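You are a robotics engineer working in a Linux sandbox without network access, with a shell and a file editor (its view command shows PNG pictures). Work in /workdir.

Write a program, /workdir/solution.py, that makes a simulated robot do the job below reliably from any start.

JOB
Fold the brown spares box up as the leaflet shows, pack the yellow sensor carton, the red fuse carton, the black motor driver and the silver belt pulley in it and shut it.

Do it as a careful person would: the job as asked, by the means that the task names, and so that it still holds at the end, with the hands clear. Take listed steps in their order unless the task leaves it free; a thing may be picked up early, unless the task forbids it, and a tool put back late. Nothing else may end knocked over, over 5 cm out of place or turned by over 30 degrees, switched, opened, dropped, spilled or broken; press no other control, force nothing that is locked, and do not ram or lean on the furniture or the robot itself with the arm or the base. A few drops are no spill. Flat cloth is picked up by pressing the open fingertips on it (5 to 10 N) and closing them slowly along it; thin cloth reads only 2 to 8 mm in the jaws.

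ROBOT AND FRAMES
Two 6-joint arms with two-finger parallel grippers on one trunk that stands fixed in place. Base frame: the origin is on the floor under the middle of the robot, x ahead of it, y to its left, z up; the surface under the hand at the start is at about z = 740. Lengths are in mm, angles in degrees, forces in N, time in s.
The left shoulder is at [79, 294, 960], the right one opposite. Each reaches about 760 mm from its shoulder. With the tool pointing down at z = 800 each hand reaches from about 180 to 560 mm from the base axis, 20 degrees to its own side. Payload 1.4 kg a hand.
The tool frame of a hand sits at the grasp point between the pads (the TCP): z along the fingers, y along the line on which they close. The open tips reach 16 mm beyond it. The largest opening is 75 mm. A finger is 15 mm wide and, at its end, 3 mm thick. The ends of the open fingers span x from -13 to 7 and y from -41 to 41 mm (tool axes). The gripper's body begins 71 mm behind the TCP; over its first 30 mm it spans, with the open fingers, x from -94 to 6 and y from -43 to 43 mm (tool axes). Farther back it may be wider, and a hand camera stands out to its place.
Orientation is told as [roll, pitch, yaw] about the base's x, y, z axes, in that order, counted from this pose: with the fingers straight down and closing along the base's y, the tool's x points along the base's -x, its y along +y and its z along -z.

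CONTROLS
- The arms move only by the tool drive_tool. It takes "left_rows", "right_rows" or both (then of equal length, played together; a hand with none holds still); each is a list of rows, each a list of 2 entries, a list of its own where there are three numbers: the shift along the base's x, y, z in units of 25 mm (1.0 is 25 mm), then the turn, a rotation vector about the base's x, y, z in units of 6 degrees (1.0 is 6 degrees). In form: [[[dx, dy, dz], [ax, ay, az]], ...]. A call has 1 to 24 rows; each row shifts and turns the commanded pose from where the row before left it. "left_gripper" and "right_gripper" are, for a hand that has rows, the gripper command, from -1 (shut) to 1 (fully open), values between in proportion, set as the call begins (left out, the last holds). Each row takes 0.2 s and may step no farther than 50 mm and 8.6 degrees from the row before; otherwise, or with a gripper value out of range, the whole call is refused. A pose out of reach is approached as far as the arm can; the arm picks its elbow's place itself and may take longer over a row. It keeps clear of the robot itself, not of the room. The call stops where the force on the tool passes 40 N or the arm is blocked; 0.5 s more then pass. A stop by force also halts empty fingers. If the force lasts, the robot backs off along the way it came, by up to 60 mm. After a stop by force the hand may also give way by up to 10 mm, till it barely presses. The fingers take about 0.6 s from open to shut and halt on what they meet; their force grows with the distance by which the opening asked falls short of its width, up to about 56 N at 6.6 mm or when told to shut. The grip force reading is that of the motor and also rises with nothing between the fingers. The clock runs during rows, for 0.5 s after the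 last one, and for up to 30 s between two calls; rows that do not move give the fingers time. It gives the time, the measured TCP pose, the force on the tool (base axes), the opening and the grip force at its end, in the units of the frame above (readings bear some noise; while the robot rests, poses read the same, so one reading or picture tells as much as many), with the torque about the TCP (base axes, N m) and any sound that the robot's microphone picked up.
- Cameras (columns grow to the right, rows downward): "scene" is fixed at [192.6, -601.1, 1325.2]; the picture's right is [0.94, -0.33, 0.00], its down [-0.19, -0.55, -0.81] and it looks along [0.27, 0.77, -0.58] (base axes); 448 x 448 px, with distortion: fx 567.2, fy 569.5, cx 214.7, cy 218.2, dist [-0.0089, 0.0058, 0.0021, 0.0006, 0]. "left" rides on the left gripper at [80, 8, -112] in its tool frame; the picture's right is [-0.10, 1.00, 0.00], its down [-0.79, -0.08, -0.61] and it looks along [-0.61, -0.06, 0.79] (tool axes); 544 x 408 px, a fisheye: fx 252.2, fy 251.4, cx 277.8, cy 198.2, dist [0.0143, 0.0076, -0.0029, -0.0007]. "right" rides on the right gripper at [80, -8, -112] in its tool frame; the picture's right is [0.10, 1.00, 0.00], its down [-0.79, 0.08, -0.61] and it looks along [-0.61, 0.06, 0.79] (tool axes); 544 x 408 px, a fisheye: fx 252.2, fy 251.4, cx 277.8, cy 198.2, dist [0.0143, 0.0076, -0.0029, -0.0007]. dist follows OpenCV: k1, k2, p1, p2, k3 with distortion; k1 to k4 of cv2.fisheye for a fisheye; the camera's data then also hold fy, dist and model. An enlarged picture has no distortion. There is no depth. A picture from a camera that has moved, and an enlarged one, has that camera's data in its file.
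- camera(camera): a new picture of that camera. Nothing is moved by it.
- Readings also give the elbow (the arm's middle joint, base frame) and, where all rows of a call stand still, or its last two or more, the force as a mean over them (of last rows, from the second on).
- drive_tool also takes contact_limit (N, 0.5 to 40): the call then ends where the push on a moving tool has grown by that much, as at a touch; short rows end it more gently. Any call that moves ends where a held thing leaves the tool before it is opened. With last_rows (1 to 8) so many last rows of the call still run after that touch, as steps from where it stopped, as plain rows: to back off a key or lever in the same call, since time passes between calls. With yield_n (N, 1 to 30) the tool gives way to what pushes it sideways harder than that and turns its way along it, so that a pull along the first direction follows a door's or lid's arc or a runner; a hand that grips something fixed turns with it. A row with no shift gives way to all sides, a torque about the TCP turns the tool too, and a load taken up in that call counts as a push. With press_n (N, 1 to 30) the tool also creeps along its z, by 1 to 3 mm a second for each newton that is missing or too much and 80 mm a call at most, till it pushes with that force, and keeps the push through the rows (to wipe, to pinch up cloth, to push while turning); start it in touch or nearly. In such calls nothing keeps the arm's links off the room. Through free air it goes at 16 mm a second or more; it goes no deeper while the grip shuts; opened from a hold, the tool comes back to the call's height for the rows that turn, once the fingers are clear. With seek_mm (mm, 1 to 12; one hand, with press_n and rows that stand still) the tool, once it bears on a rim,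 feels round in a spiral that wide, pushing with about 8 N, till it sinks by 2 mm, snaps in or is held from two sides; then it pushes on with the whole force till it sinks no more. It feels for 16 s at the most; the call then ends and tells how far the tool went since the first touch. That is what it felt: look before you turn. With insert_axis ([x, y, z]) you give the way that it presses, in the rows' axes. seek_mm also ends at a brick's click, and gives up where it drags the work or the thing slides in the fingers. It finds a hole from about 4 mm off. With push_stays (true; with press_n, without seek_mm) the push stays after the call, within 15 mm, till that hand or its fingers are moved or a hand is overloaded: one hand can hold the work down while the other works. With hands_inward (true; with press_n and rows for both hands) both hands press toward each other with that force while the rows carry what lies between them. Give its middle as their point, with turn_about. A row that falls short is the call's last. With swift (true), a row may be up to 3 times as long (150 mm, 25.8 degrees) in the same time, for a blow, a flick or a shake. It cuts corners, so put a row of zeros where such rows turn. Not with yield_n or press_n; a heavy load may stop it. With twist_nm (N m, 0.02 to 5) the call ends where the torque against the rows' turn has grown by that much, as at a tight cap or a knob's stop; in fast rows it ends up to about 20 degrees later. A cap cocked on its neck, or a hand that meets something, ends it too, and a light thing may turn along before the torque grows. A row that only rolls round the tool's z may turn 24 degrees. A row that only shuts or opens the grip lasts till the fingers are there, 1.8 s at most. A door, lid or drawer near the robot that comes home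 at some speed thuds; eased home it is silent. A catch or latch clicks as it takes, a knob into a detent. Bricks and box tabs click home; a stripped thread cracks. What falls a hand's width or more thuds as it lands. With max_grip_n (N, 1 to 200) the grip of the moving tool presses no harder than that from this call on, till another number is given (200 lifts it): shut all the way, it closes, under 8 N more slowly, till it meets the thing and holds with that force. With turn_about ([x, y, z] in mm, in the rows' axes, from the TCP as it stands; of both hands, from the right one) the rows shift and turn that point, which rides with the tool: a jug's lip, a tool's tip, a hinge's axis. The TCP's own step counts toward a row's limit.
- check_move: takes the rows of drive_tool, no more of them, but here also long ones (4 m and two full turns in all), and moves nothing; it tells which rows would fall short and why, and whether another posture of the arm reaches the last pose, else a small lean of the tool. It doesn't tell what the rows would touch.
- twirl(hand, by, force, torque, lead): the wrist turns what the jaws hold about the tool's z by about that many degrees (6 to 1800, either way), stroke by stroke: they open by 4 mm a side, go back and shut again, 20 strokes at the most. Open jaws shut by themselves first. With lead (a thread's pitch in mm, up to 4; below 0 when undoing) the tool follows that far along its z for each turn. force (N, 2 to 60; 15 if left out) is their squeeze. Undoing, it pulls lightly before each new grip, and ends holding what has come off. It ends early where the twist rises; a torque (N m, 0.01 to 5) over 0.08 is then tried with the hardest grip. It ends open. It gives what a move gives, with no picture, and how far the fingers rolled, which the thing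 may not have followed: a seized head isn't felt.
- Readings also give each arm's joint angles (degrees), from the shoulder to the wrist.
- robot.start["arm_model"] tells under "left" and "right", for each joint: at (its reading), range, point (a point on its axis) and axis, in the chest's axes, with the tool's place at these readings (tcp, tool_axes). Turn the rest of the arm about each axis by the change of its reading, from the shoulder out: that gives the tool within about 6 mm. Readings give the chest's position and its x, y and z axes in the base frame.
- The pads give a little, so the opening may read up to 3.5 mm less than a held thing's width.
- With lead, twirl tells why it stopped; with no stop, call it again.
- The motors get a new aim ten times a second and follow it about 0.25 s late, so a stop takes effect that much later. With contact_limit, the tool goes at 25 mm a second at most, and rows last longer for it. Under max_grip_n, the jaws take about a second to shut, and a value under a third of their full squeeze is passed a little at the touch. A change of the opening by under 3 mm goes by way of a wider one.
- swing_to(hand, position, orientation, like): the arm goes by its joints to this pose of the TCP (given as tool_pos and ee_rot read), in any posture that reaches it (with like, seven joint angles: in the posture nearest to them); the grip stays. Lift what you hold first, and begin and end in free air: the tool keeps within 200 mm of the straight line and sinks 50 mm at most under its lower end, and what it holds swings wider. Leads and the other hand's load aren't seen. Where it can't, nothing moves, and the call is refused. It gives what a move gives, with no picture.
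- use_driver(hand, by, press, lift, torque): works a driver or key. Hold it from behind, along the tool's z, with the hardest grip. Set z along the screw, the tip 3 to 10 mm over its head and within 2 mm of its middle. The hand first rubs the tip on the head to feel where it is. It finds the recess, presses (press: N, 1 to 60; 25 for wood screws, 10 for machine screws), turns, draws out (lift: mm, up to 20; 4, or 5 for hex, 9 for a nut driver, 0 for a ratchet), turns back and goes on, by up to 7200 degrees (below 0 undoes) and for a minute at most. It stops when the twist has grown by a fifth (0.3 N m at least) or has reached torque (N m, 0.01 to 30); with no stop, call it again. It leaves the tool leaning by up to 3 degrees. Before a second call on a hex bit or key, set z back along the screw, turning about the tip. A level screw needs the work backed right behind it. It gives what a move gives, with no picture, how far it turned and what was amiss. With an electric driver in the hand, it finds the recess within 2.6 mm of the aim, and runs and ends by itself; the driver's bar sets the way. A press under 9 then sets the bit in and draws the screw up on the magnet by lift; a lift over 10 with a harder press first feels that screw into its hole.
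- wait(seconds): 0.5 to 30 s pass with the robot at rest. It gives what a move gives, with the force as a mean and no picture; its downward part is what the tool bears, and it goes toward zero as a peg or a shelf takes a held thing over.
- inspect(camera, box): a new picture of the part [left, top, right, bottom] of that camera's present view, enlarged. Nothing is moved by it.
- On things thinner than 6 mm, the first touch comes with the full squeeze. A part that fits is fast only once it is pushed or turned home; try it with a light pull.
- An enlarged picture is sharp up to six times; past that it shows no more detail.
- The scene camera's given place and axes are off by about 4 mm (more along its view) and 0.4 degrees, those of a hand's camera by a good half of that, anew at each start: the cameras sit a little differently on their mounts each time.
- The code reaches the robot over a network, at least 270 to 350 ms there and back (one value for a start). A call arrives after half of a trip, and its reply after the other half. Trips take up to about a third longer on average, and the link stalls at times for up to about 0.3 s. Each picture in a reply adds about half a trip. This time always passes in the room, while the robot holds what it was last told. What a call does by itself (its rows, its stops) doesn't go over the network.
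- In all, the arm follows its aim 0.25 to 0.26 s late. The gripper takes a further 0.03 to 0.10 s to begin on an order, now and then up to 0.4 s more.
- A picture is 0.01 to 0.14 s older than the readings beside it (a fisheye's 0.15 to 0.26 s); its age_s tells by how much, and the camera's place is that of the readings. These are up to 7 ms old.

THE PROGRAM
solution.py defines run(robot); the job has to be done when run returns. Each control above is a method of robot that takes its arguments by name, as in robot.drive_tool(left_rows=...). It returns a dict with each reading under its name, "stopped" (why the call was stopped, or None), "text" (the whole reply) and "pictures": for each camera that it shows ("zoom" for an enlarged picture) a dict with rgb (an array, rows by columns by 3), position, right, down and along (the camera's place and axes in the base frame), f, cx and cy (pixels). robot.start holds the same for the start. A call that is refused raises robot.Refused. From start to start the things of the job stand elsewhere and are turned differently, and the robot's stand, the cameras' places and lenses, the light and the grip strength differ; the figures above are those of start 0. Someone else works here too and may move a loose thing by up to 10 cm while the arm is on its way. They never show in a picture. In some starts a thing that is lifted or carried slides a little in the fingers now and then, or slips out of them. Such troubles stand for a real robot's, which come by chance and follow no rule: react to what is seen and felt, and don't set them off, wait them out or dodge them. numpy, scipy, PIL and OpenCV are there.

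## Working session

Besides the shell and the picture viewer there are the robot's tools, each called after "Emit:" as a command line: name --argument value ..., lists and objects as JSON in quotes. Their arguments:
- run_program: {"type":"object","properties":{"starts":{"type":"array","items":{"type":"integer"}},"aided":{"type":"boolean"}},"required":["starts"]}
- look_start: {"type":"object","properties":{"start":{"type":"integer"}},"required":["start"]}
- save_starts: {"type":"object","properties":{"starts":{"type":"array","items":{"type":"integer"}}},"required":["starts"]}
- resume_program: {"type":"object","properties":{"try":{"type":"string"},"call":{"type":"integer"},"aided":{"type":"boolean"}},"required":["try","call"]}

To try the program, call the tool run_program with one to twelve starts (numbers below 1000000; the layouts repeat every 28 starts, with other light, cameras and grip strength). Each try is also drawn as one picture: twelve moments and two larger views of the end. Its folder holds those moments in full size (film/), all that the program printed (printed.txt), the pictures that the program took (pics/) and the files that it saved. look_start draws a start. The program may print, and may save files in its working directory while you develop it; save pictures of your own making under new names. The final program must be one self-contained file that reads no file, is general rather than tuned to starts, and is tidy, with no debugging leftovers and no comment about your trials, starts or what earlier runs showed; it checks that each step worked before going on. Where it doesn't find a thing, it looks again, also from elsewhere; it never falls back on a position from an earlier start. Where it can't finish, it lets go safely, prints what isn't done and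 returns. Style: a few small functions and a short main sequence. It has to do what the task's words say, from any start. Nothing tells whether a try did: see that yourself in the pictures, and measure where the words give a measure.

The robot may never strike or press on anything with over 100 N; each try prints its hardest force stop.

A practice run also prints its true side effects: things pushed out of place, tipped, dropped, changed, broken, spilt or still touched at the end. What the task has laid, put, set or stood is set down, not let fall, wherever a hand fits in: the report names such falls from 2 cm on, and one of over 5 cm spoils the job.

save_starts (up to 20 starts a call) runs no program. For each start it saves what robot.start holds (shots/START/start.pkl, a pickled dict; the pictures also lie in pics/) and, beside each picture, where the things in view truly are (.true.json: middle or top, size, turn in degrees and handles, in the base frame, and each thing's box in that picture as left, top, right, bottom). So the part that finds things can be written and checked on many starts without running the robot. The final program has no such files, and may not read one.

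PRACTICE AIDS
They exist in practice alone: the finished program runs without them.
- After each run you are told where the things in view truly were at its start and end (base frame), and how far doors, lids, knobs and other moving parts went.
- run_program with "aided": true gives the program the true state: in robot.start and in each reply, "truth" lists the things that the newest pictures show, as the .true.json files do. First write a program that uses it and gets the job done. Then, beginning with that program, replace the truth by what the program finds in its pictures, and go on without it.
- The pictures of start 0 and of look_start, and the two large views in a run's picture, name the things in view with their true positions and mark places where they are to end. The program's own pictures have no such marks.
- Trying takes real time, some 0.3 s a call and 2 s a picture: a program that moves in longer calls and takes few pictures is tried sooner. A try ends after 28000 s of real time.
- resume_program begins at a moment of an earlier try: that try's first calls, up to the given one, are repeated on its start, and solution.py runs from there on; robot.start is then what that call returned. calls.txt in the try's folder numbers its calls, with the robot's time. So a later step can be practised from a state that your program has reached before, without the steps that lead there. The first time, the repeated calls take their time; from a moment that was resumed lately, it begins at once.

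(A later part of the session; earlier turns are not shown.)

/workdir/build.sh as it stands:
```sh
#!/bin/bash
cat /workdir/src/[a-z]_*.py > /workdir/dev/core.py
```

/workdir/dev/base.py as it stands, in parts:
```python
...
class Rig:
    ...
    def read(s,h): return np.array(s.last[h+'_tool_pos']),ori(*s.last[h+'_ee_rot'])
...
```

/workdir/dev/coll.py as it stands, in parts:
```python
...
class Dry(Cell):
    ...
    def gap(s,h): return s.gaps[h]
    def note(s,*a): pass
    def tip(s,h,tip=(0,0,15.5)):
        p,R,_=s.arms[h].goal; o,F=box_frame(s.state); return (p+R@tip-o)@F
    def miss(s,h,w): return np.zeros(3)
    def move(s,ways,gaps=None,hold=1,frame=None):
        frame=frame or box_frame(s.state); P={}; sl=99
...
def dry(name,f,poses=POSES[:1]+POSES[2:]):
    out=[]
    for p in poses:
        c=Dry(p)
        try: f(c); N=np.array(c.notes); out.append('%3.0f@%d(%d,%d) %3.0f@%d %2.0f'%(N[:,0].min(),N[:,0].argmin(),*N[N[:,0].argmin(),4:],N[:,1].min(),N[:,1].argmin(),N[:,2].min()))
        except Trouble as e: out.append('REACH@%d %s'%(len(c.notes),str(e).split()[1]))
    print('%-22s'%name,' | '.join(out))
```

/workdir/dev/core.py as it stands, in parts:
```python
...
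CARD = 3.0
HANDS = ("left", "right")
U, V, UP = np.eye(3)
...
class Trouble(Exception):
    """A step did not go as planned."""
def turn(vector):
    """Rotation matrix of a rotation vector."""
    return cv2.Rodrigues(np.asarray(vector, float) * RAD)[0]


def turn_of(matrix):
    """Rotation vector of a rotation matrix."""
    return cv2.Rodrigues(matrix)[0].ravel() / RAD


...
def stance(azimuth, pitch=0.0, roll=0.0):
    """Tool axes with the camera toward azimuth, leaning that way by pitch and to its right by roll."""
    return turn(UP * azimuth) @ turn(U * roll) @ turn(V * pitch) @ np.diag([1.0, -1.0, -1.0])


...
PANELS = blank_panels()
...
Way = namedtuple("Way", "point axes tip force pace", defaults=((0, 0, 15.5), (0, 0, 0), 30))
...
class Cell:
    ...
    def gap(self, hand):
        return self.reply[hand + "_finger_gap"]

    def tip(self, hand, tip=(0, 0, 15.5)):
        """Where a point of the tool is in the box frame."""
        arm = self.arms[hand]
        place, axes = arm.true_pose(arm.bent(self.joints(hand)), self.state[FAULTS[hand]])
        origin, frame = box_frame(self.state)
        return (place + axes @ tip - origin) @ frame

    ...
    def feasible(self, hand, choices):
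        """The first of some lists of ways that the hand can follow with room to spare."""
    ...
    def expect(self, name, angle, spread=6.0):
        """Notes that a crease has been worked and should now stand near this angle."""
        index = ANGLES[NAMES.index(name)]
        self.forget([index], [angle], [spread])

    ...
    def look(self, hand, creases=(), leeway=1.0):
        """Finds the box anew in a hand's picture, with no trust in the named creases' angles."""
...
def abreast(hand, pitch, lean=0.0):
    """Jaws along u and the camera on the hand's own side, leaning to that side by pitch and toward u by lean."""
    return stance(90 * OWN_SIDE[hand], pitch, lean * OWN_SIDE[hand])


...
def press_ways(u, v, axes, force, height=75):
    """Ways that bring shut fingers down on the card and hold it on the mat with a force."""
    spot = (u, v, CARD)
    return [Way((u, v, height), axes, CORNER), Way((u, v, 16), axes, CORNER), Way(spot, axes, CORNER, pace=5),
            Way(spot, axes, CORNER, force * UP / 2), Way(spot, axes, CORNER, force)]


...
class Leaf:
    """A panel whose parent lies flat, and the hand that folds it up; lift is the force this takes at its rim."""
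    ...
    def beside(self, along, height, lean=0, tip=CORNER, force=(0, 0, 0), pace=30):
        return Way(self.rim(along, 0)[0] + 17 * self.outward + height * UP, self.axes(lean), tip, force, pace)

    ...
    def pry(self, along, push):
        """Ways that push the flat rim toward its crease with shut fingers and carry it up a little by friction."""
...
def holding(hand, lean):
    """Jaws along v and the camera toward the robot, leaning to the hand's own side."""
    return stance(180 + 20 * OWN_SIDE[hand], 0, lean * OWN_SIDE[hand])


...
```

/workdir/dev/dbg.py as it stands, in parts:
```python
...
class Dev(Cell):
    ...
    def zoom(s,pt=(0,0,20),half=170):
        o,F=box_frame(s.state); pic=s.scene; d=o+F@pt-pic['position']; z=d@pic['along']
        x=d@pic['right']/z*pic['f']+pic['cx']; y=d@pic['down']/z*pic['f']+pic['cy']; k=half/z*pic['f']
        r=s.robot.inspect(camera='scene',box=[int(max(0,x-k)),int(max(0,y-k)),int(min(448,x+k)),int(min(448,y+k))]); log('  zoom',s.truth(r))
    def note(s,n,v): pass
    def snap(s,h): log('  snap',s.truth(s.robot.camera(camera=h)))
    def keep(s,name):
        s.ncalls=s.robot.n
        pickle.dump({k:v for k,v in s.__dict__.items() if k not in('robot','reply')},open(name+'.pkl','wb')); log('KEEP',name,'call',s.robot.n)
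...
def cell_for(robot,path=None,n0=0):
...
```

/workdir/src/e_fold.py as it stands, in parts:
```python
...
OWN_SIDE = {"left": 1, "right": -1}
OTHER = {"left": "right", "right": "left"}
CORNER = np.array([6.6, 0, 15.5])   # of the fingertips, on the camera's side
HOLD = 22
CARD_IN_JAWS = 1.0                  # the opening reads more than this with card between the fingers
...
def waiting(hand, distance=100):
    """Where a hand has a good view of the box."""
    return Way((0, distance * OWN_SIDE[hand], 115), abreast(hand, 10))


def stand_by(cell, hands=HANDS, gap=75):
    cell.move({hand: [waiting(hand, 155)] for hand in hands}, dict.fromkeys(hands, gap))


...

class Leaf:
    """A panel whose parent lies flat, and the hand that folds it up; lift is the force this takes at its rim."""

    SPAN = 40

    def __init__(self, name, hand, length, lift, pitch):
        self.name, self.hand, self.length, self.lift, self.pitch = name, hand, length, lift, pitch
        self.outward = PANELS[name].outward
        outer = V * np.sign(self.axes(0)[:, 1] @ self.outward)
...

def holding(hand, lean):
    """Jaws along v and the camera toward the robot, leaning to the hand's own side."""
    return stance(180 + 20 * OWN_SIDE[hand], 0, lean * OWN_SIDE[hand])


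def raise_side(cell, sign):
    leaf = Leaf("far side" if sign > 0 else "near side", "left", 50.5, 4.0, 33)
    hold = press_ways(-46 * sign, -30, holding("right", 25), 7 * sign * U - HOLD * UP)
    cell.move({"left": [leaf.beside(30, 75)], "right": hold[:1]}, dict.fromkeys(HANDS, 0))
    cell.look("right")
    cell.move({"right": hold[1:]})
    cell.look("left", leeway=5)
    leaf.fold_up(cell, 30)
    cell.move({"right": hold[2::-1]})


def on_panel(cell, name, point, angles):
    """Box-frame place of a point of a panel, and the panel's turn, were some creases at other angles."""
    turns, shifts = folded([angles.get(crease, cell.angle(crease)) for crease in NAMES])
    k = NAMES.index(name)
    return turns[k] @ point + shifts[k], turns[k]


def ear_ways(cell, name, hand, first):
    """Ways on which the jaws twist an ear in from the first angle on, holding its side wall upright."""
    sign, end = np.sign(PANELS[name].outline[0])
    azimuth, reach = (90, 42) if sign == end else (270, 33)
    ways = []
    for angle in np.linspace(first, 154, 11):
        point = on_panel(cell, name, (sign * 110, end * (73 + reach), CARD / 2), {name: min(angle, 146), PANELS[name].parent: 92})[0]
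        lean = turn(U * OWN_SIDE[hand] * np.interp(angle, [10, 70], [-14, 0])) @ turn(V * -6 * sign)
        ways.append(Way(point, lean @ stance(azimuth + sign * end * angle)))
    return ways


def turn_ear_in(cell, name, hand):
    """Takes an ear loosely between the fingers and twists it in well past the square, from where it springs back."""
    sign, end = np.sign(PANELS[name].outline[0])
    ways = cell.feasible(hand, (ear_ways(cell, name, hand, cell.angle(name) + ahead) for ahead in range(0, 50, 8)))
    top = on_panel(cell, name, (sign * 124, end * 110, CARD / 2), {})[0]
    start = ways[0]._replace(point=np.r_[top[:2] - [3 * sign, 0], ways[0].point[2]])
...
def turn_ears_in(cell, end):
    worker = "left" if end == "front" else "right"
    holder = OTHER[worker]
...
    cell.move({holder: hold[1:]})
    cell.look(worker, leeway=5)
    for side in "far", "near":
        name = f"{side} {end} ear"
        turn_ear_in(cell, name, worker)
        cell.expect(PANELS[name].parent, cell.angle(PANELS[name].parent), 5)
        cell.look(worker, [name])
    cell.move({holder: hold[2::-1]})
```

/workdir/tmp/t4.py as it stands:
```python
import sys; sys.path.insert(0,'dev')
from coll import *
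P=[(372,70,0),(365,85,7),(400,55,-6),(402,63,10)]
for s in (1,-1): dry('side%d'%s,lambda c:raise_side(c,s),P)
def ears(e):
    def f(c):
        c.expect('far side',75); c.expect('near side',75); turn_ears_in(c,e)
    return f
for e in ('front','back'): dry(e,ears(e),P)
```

Emit:
resume_program --try "037_start10" --call 26 --aided true

```text
start 10: the program crashed; ended at 64 s after 6 calls; force stops 0; side effects: spares box is still touched; picture: runs/046_start10/film.png
truly, at the start (base frame, mm): brown spares box middle [367.0, 24.0, 741.0], turned 157.0 degrees; yellow sensor carton middle [565.0, 170.0, 750.0], turned 21.0 degrees; brown spares box inside top [367.0, 22.0, 743.0], turned 157.0 degrees; red fuse carton middle [617.0, 71.0, 750.0], turned 158.0 degrees; black motor driver middle [631.0, -19.0, 749.0], turned -92.0 degrees; silver belt pulley middle [624.0, -140.0, 750.0], turned -59.0 degrees; yellow plug middle [303.0, -431.0, 746.0], turned -90.0 degrees; yellow plug middle [303.0, -471.0, 746.0], turned -90.0 degrees; yellow plug middle [303.0, -391.0, 746.0], turned -90.0 degrees; yellow plug middle [303.0, -511.0, 746.0], turned -90.0 degrees; brown spares box right front ear middle [307.0, 161.0, 741.0], turned to -0.0 degrees (shut 90.0, open 0.0); brown spares box right side middle [267.0, 67.0, 741.0], turned to -0.0 degrees (shut 90.0, open 0.0); yellow lead middle [460.0, -432.0, 743.0]; yellow lead middle [460.0, -472.0, 743.0]; brown spares box front wall middle [408.0, 118.0, 741.0], turned to -0.0 degrees (shut 90.0, open 0.0); brown spares box wall top middle [419.0, 144.0, 741.0], turned to -0.0 degrees (shut 90.0, open 0.0)
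truly, at the end (base frame, mm): brown spares box middle [408.0, 62.0, 741.0], turned -180.0 degrees; yellow sensor carton middle [582.0, 172.0, 750.0], turned 14.0 degrees; brown spares box inside top [408.0, 60.0, 743.0], turned -180.0 degrees; red fuse carton middle [617.0, 71.0, 750.0], turned 158.0 degrees; black motor driver middle [631.0, -19.0, 749.0], turned -92.0 degrees; silver belt pulley middle [624.0, -140.0, 750.0], turned -59.0 degrees; brown spares box left side middle [517.0, 62.0, 742.0], turned to 0.1 degrees (shut 90.0, open 0.0); brown spares box back wall middle [408.0, -40.0, 742.0], turned to 0.1 degrees (shut 90.0, open 0.0); brown spares box left back ear middle [518.0, -39.0, 742.0], turned to 0.1 degrees (shut 90.0, open 0.0); brown spares box inner wall middle [407.0, 222.0, 742.0], turned to 0.0 degrees (shut 90.0, open 0.0); brown spares box wall top middle [407.0, 193.0, 742.0], turned to -0.0 degrees (shut 90.0, open 0.0); brown spares box front wall middle [407.0, 164.0, 742.0], turned to 0.3 degrees (shut 90.0, open 0.0); brown spares box left front ear middle [517.0, 165.0, 742.0], turned to 0.4 degrees (shut 90.0, open 0.0); brown spares box lid middle [408.0, -137.0, 742.0], turned to -0.1 degrees (shut 90.0, open 0.0); brown spares box left lid wing middle [507.0, -140.0, 742.0], turned to 0.1 degrees (shut 90.0, open 0.0); brown spares box right side middle [298.0, 62.0, 742.0], turned to 0.0 degrees (shut 90.0, open 0.0)
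truly, parts that move: brown spares box right front ear turns from 90 (shut) to 0 (open) degrees: -0 at the start, -0 to -0 on the way, 0 at the end; brown spares box right side turns from 90 (shut) to 0 (open) degrees: -0 at the start, -0 to -0 on the way, 0 at the end; brown spares box front wall turns from 90 (shut) to 0 (open) degrees: -0 at the start, -0 to 0.3 on the way, 0.3 at the end; brown spares box wall top turns from 90 (shut) to 0 (open) degrees: -0 at the start, -0 to -0 on the way, -0 at the end; brown spares box inner wall turns from 90 (shut) to 0 (open) degrees: 0 at the start, 0 to 0 on the way, 0 at the end; brown spares box lid turns from 90 (shut) to 0 (open) degrees: -0 at the start, -0.1 to -0 on the way, -0.1 at the end; brown spares box back wall turns from 90 (shut) to 0 (open) degrees: 0 at the start, 0 to 0.1 on the way, 0.1 at the end; brown spares box right lid wing turns from 90 (shut) to 0 (open) degrees: 0 at the start, 0 to 0 on the way, 0 at the end
Traceback (most recent call last):
  File "solution.py", line 12, in run
    c.move({h:[Way((46,-30,3),holding(h,25),CORNER,F*U-N*UP)]},hold=4); rep(h)
    ~~~~~~^^^^^^^^^^^^^^^^^^^^^^^^^^^^^^^^^^^^^^^^^^^^^^^^^^^^^^^^^^^^
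  File "/workdir/dev/dbg.py", line 32, in move
    try: Cell.move(s,ways,gaps,hold,frame)
         ~~~~~~~~~^^^^^^^^^^^^^^^^^^^^^^^^
  File "/workdir/dev/core.py", line 483, in move
    raise Trouble(self.reply["stopped"] or "a move fell short")
core.Trouble: stopped in row 6 (right hand): the arm was blocked (hand on something outside); the commanded pose is now the measured one
```

```bash
cd /workdir; ./lg | sed 's/r(46,-30,3)//g'
```

```text
/workdir/runs/046_start10
 L1 r 216 (403,61,0)|t58 l(0,155,115)e(-2,1,-1) e(-2,0,-2) b0.9| r (44,-30,1) F (1,0,22)|t60 e(-2,0,-3) b0.9| r (44,-30,0) F (2,-2,20)|t62 e(-1,0,-2) b0.9| r (45,-30,1) F (6,-1,18)|TROUBLE stopped in row 6 (right hand): the arm was blocked (hand on something outside); the commanded pose is now the measured one []|
```

```bash
cd /workdir; cat > tmp/t6.py <<'E'
import sys; sys.path.insert(0,'dev')
from coll import *
P=[(380,70,0),(400,60,-4)]
def f(sign,u,v,ax,N=20,C=6,al=0,pitch=33):
    def g(cell):
        leaf = Leaf("far side" if sign > 0 else "near side", "left", 50.5, 4.0, pitch)
        hold = press_ways(-u * sign, v, ax, C * sign * U - N * UP)
        cell.move({"left": [leaf.beside(30, 75)], "right": hold[:1]}); cell.move({"right": hold[1:]})
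        a=cell.arms['right']; g.s=np.linalg.norm(a.command[0]-a.goal[0]),np.linalg.norm(turn_of(a.command[1]@a.goal[1].T))
        cell.move({'left':leaf.pry(al,10.5)})
    return g
for name,ax in (('hold25',holding('right',25)),('ab25',abreast('right',25)),('ab33',abreast('right',33)),('az225',stance(225,18,-18)),('az300',stance(300,22,12))):
  for s in (1,-1):
    for u,v in ((45,0),(20,-10)):
      g=f(s,u,v,ax); dry('%s %d %d %d'%(name,s,u,v),g,P); print('\033[F',end=''); print(np.round(g.s))
E
python3 tmp/t6.py | tr -d '\033' | tr '\n' ' ' | sed 's/\[F/ /g; s/\] /]\n/g; s/  */ /g'
```

```text
hold25 1 45 0 2@2(7,19) 55@1 36 | 2@2(7,19) 72@1 27 [115. 21.]
hold25 1 20 -10 6@2(7,19) 79@1 36 | 4@2(7,19) 96@1 27 [114. 20.]
hold25 -1 45 0 18@2(8,13) 27@2 26 | 18@2(8,13) 48@2 31 [135. 23.]
hold25 -1 20 -10 9@2(6,13) 27@2 26 | 9@2(6,13) 48@2 31 [135. 23.]
ab25 1 45 0 -11@2(9,21) 119@1 36 | -14@2(9,21) 135@1 27 [93. 13.]
ab25 1 20 -10 -14@2(9,21) 142@1 36 | -17@2(9,21) 152@0 27 [92. 12.]
ab25 -1 45 0 -11@2(8,25) 27@2 26 | -8@2(8,25) 48@2 31 [134. 23.]
ab25 -1 20 -10 1@2(8,25) 27@2 26 | -3@2(1,16) 48@2 31 [133. 23.]
ab33 1 45 0 -17@2(7,21) 114@1 36 | -20@2(7,21) 129@1 27 [106. 17.]
ab33 1 20 -10 -19@2(7,19) 138@1 36 | -15@2(7,19) 152@1 27 [104. 16.]
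ab33 -1 45 0 -6@2(6,25) 27@2 26 | -6@2(6,25) 48@2 31 [134. 23.]
ab33 -1 20 -10 -5@2(1,16) 27@2 26 | -2@2(0,16) 48@2 31 [134. 23.]
az225 1 45 0 -20@2(9,19) 84@1 36 | -18@2(9,19) 96@1 27 [95. 15.]
az225 1 20 -10 -19@2(6,21) 109@1 36 | -17@2(6,21) 120@1 27 [95. 14.]
az225 -1 45 0 25@2(8,25) 27@2 26 | 24@2(8,25) 48@2 31 [134. 22.]
az225 -1 20 -10 12@2(0,9) 27@2 26 | 11@2(6,25) 48@2 31 [134. 23.]
az300 1 45 0 -5@2(7,21) 72@1 36 | -5@2(9,21) 92@1 27 [100. 15.]
az300 1 20 -10 -13@2(7,21) 96@1 36 | -13@2(7,21) 115@1 27 [99. 14.]
az300 -1 45 0 -4@2(2,16) 27@2 26 | -3@2(2,16) 48@2 31 [134. 23.]
az300 -1 20 -10 -4@2(2,18) 27@2 26 | -8@2(2,18) 48@2 31 [133. 23.]
```

```bash
cd /workdir; python3 - <<'E'
s=open('src/e_fold.py').read()
a=s.index('class Leaf:'); b=s.index('def on_panel(')
s=s[:a]+'''def holding(hand, lean):
    """Jaws along v and the camera toward the robot, leaning to the hand's own side."""
    return stance(180 + 20 * OWN_SIDE[hand], 0, lean * OWN_SIDE[hand])


class Holder:
    """A hand that pins the card to the mat at a spot."""

    def __init__(self, hand, u, v, axes, force):
        self.hand, self.spot, self.ways = hand, np.array([u, v, CARD]), press_ways(u, v, axes, -force * UP)

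    def hover(self):
        return {self.hand: self.ways[:1]}

    def press(self):
        return {self.hand: self.ways[1:]}

    def brace(self, force):
        return {self.hand: [self.ways[-1]._replace(force=self.ways[-1].force + force)]}

    def release(self):
        return {self.hand: self.ways[2::-1]}


class Leaf:
    """A panel whose parent lies flat, and the hands that fold it up; lift is the force this takes at its rim."""

    SPAN = 40

    def __init__(self, name, hand, holder, length, lift, pitch):
        self.name, self.hand, self.holder, self.length, self.lift, self.pitch = name, hand, holder, length, lift, pitch
        self.outward = PANELS[name].outward
        outer = V * np.sign(self.axes(0)[:, 1] @ self.outward)
        self.nail, self.pad = CORNER - 2.3 * outer, CORNER + self.SPAN / 2 * outer

    def axes(self, lean):
        """Jaws across the crease, leaning toward it."""
        if self.outward[0]:
            return abreast(self.hand, self.pitch, -self.outward[0] * lean)
        return stance(180, self.pitch, -self.outward[1] * lean)

    def rim(self, along, angle):
        """The lower edge of the rim at a crease angle, and the panel's direction and normal."""
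        crease = np.cross(self.outward, UP)
        radial, normal = turn(crease * angle) @ self.outward, turn(crease * angle) @ UP
        hinge = self.outward * PANELS[self.name].hinge + np.abs(crease) * along + UP * CARD / 2
        return hinge + radial * self.length - normal * CARD / 2, radial, normal

    def beside(self, along, height, lean=0, tip=CORNER, force=(0, 0, 0), pace=30):
        return Way(self.rim(along, 0)[0] + 17 * self.outward + height * UP, self.axes(lean), tip, force, pace)

    def landing(self, along, lean, tip):
        """Ways that set a fingertip on the mat beside the flat panel."""
        return [*[self.beside(along, 32, lean, tip)] * 2, self.beside(along, 14, lean, tip, pace=10),
                self.beside(along, 0, lean, tip, pace=4), self.beside(along, 0, lean, tip, -3 * UP)]

    def pry(self, cell, along, push):
        """Pushes the flat rim toward the other hand with shut fingers, and carries it up a little by friction."""
        rim = self.rim(along, 0)[0]
        line = (self.holder.spot - rim) * [1, 1, 0]
        inward = push * line / -(line @ self.outward)
        touch = Way(rim + 3 * self.outward, self.axes(3), self.nail, -3 * self.outward - 3 * UP, 10)
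        cell.move({self.hand: self.landing(along, 3, self.nail) + [touch]}, {self.hand: 0}, hold=0)
        ways = [Way(rim, self.axes(2), self.nail, inward - down * UP) for down in (3, 1)]
        for angle in range(4, 37, 4):
            rim, radial, normal = self.rim(along, angle)
            force = self.lift * min(angle / 13, 1) * normal + turn(np.cross(self.outward, UP) * angle) @ inward
            ways.append(Way(rim, self.axes(np.clip(angle - 14, 2, 16)), self.nail, force))
        cell.move({self.hand: ways, **self.holder.brace(-0.6 * inward)})
        cell.move({self.hand: [self.beside(along, 35), self.beside(along, 75)], **self.holder.brace(0)}, {self.hand: self.SPAN})

    def scoop(self, along, undercut):
        """Ways that slide a leaning fingertip under the raised rim and lead the panel nearly upright."""
        under = self.rim(along, 0)[0] - 5 * self.outward
        ways = self.landing(along, -undercut / 2, self.pad)
        ways += [Way(under, self.axes(-undercut), self.pad, -6 * self.outward - 2.5 * UP, 8)] * 3
        for angle in range(16, 81, 8):
            rim, radial, normal = self.rim(along, angle)
            lean, depth = np.interp(angle, [48, 80], [-undercut, 0]), np.interp(angle, [16, 40, 80], [10, 14, 22])
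            force = self.lift * np.interp(angle, [16, 48], [0.75, 1]) * normal - np.interp(angle, [25, 70], [5, 0]) * radial
            ways.append(Way(rim - depth * self.rim(along, 90 + lean)[1], self.axes(lean), self.pad, force))
        return ways

    def bend(self, along, radius, angles):
        """Ways that turn the jaws with the gripped panel about its crease."""
        rims = [self.rim(along, angle) for angle in angles]
        return [Way(rim + (radius - self.length) * radial + normal * CARD / 2, self.axes(angle - 90), CORNER)
                for angle, (rim, radial, normal) in zip(angles, rims)]

    def seize(self, cell, along):
        """Scoops the raised panel up and shuts the jaws on it; tells whether they have it."""
        hand = self.hand
        ways = cell.feasible(hand, (self.scoop(along, undercut) for undercut in (22, 17, 12, 7, 3)))
        cell.move({hand: ways, **self.holder.brace(2.5 * self.outward)})
        cell.move({hand: self.bend(along, self.length - 24, [86, 88, 90]), **self.holder.brace(0)}, {hand: 0}, hold=2)
        return cell.gap(hand) > CARD_IN_JAWS

    def overbend(self, cell):
        """Bends the gripped panel as far past the upright as the hand can lean."""
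        grip = cell.tip(self.hand, CORNER)
        spot = grip @ np.abs(np.cross(self.outward, UP)), grip[2] - CARD / 2
        ways = cell.feasible(self.hand, (self.bend(*spot, np.arange(97, last + 1, 6.5)) for last in (143, 136, 130, 123, 117)))
        cell.move({self.hand: ways}, hold=2)
        cell.move({self.hand: ways[::-2]}, hold=0)

    def fold_up(self, cell, pry_at, grip_at):
        """Folds the panel so far that it stays most of the way up."""
        hand, holder = self.hand, self.holder
        cell.move({hand: [self.beside(pry_at, 75)], **holder.hover()}, dict.fromkeys(HANDS, 0))
        cell.look(holder.hand, leeway=3)
        cell.move(holder.press())
        cell.look(hand, leeway=5)
        for push in np.array([2.6, 2.9, 2.4, 3.1, 2.6]) * self.lift:
            self.pry(cell, pry_at, push)
            cell.expect(self.name, 10, 4)
            cell.look(hand, leeway=8)
            held = self.seize(cell, grip_at)
            if held:
                self.overbend(cell)
            free = self.bend(grip_at, self.length - 20, [80, 80]) + self.bend(grip_at, self.length + 25, [80])
            cell.move({hand: free + [self.beside(pry_at, 75)]}, {hand: self.SPAN})
            cell.expect(self.name, 70 if held else 10, 3 if held else 8)
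            cell.look(hand, leeway=6)
            if held:
                return cell.move(holder.release())
        raise Trouble(f"the {self.name} does not come up")


def raise_side(cell, sign):
    hand = "left" if sign > 0 else "right"
    own, holder = OWN_SIDE[hand], OTHER[hand]
    holder = Holder(holder, -44 * sign, -28 * own, holding(holder, 25), HOLD)
    Leaf("far side" if sign > 0 else "near side", hand, holder, 50.5, 4.0, 33).fold_up(cell, 14 * own, 30 * own)


'''+s[b:]
s=s.replace('''    worker = "left" if end == "front" else "right"
    holder = OTHER[worker]
    hold = press_ways(0, 162 if end == "back" else -170, abreast(holder, 22), -16 * UP)
    cell.move({worker: [waiting(worker)], holder: hold[:1]}, {holder: 0})
    cell.move({holder: hold[1:]})
''','''    worker = "left" if end == "front" else "right"
    holder = Holder(OTHER[worker], 0, 162 if end == "back" else -170, abreast(OTHER[worker], 22), 16)
    cell.move({worker: [waiting(worker)], **holder.hover()}, {holder.hand: 0})
    cell.move(holder.press())
''').replace("    cell.move({holder: hold[2::-1]})\n","    cell.move(holder.release())\n")
open('src/e_fold.py','w').write(s)
E
./build.sh; sed -i 's/^P=.*/P=[(380,70,0),(368,85,7),(400,55,-6),(402,63,10)]/' tmp/t4.py; python3 tmp/t4.py
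```

```text
side1                   21@7(6,5)  30@4 11 |  21@7(6,5)  28@1 13 |  21@7(6,5)  44@1 13 |  21@7(6,5)  66@1  7
side-1                  19@7(5,6)  19@5 19 |  19@7(5,6)   9@5  6 |  24@7(5,6)  39@5 12 |  29@3(13,6)  46@5 18
front                   78@8(7,16)  89@8 21 |  76@8(7,7)  56@7 14 |  78@8(7,7) 116@8 26 |  73@8(7,16)  92@7 13
back                    49@8(7,7)  95@7  9 |  48@8(7,7)  93@8  9 |  49@8(16,7) 101@7  4 |  54@8(16,7) 131@8 11
```

```bash
cd /workdir; python3 - <<'E'
s=open('src/e_fold.py').read()
s=s.replace('''        outer = V * np.sign(self.axes(0)[:, 1] @ self.outward)
        self.nail, self.pad = CORNER - 2.3 * outer, CORNER + self.SPAN / 2 * outer
''','''        self.outer = V * np.sign(self.axes(0)[:, 1] @ self.outward)
        self.nail, self.pad = CORNER - 2.3 * self.outer, CORNER + self.SPAN / 2 * self.outer
''')
s=s.replace("def overbend(self, cell):","def overbend(self, cell, most):").replace("np.arange(97, last + 1, 6.5)) for last in (143, 136, 130, 123, 117)))","np.linspace(92, last, 8)) for last in range(most, 90, -6)))")
s=s.replace("def fold_up(self, cell, pry_at, grip_at):","def fold_up(self, cell, pry_at, grip_at, most=143):").replace("self.overbend(cell)","self.overbend(cell, most)")
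s=s.replace("cell.expect(self.name, 70 if held else 10, 3 if held else 8)","cell.expect(self.name, most / 2 if held else 10, 3 if held else 8)")
s=s.replace('''            if held:
                return cell.move(holder.release())
''','''            if held:
                return
''')
s=s.replace("fold_up(cell, 14 * own, 30 * own)\n","fold_up(cell, 14 * own, 30 * own)\n    cell.move(holder.release())\n")
s+='''

def roll_over(cell, leaf):
    """Rolls the inner wall over the ears with one finger while the other backs the front wall, then pinches it home."""
    span, ways = 35, []
    for sweep in np.arange(cell.angle("front wall"), 226, 10):
        wall, over = min(sweep, 90), max(sweep - 90, 0)
        angles = {"front wall": wall, "wall top": min(over, 90), "inner wall": max(over - 90, 0)}
        point, spin = on_panel(cell, "inner wall", (0, 134.3 + np.interp(over, [90, 135], [28, 35]), 0), angles)
        force = np.interp(sweep, [80, 100], [2.5, 5]) * spin @ UP - np.interp(over, [70, 100, 135], [0, 2, 4]) * V
        ways.append(Way(point, leaf.axes(np.interp(over, [80, 135], [-26, -10])), CORNER - (span / 2 + 1.5) * leaf.outer, force))
    outside = ways[0]._replace(point=ways[0].point + 32 * V, force=(0, 0, 0))
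    cell.move({leaf.hand: [outside._replace(point=outside.point + 25 * UP), outside]}, {leaf.hand: span})
    cell.trace=3
    cell.move({leaf.hand: ways, }, hold=2)
    cell.trace=0
    cell.zoom()
    cell.move({leaf.hand: [Way((0, 73.3, 26), leaf.axes(0), CORNER, pace=6)]}, {leaf.hand: 6}, hold=3)
    cell.zoom()
    cell.move({leaf.hand: [Way((0, 73.3, 26), leaf.axes(0), CORNER)] * 2 + [Way((0, 73.3, 80), leaf.axes(0), CORNER), waiting(leaf.hand)]}, {leaf.hand: 40})


def raise_front(cell):
    holder = Holder("right", -8, -25, holding("right", 18), 18)
    leaf = Leaf("front wall", "left", holder, 105.3, 2.3, 15)
    leaf.fold_up(cell, 0, 0, 94)
    cell.keep('wall')
    roll_over(cell, leaf)
    cell.move(holder.release())
'''
open('src/e_fold.py','w').write(s)
s=open('dev/coll.py').read()
s=s.replace("    def note(s,*a): pass\n","    def note(s,*a): pass\n    def zoom(s,*a): pass\n    def keep(s,*a): pass\n    def snap(s,*a): pass\n")
open('dev/coll.py','w').write(s)
E
./build.sh; cat >> tmp/t4.py <<'E'
dry('wall',raise_front,P)
E
python3 tmp/t4.py | tail -1
cat > solution.py <<'E'
import sys; sys.path.insert(0,'/workdir/dev')
from dbg import *
def run(robot):
    c=cell_for(robot,'037/flat')
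    for s in (1,-1): raise_side(c,s)
    c.keep('sides')
    turn_ears_in(c,'front'); c.keep('fears')
    turn_ears_in(c,'back'); stand_by(c); c.look('left'); c.zoom(); c.keep('ears')
    raise_front(c); stand_by(c); c.snap('left'); c.zoom(); c.keep('front')
E
```

```text
wall                    35@7(7,19)  83@1 39 |  35@12(21,19)  52@5 36 |  32@7(7,19)  97@6 35 |  41@12(21,19)  76@10 39
```

```bash
cd /workdir; ls; cat solution.py; wc -l src/*.py dev/dbg.py
```

```text
build.sh
dev
lg
mont.py
pics
runs
shots
solution.py
src
start0
tmp
import sys; sys.path.insert(0,'/workdir/dev')
from dbg import *
def run(robot):
    c=cell_for(robot,'037/flat')
    for s in (1,-1): raise_side(c,s)
    c.keep('sides')
    turn_ears_in(c,'front'); c.keep('fears')
    turn_ears_in(c,'back'); stand_by(c); c.look('left'); c.zoom(); c.keep('ears')
    raise_front(c); stand_by(c); c.snap('left'); c.zoom(); c.keep('front')
  124 src/a_geometry.py
  113 src/b_camera.py
  127 src/c_arm.py
  247 src/d_cell.py
  270 src/e_fold.py
   65 dev/dbg.py
  946 total
```

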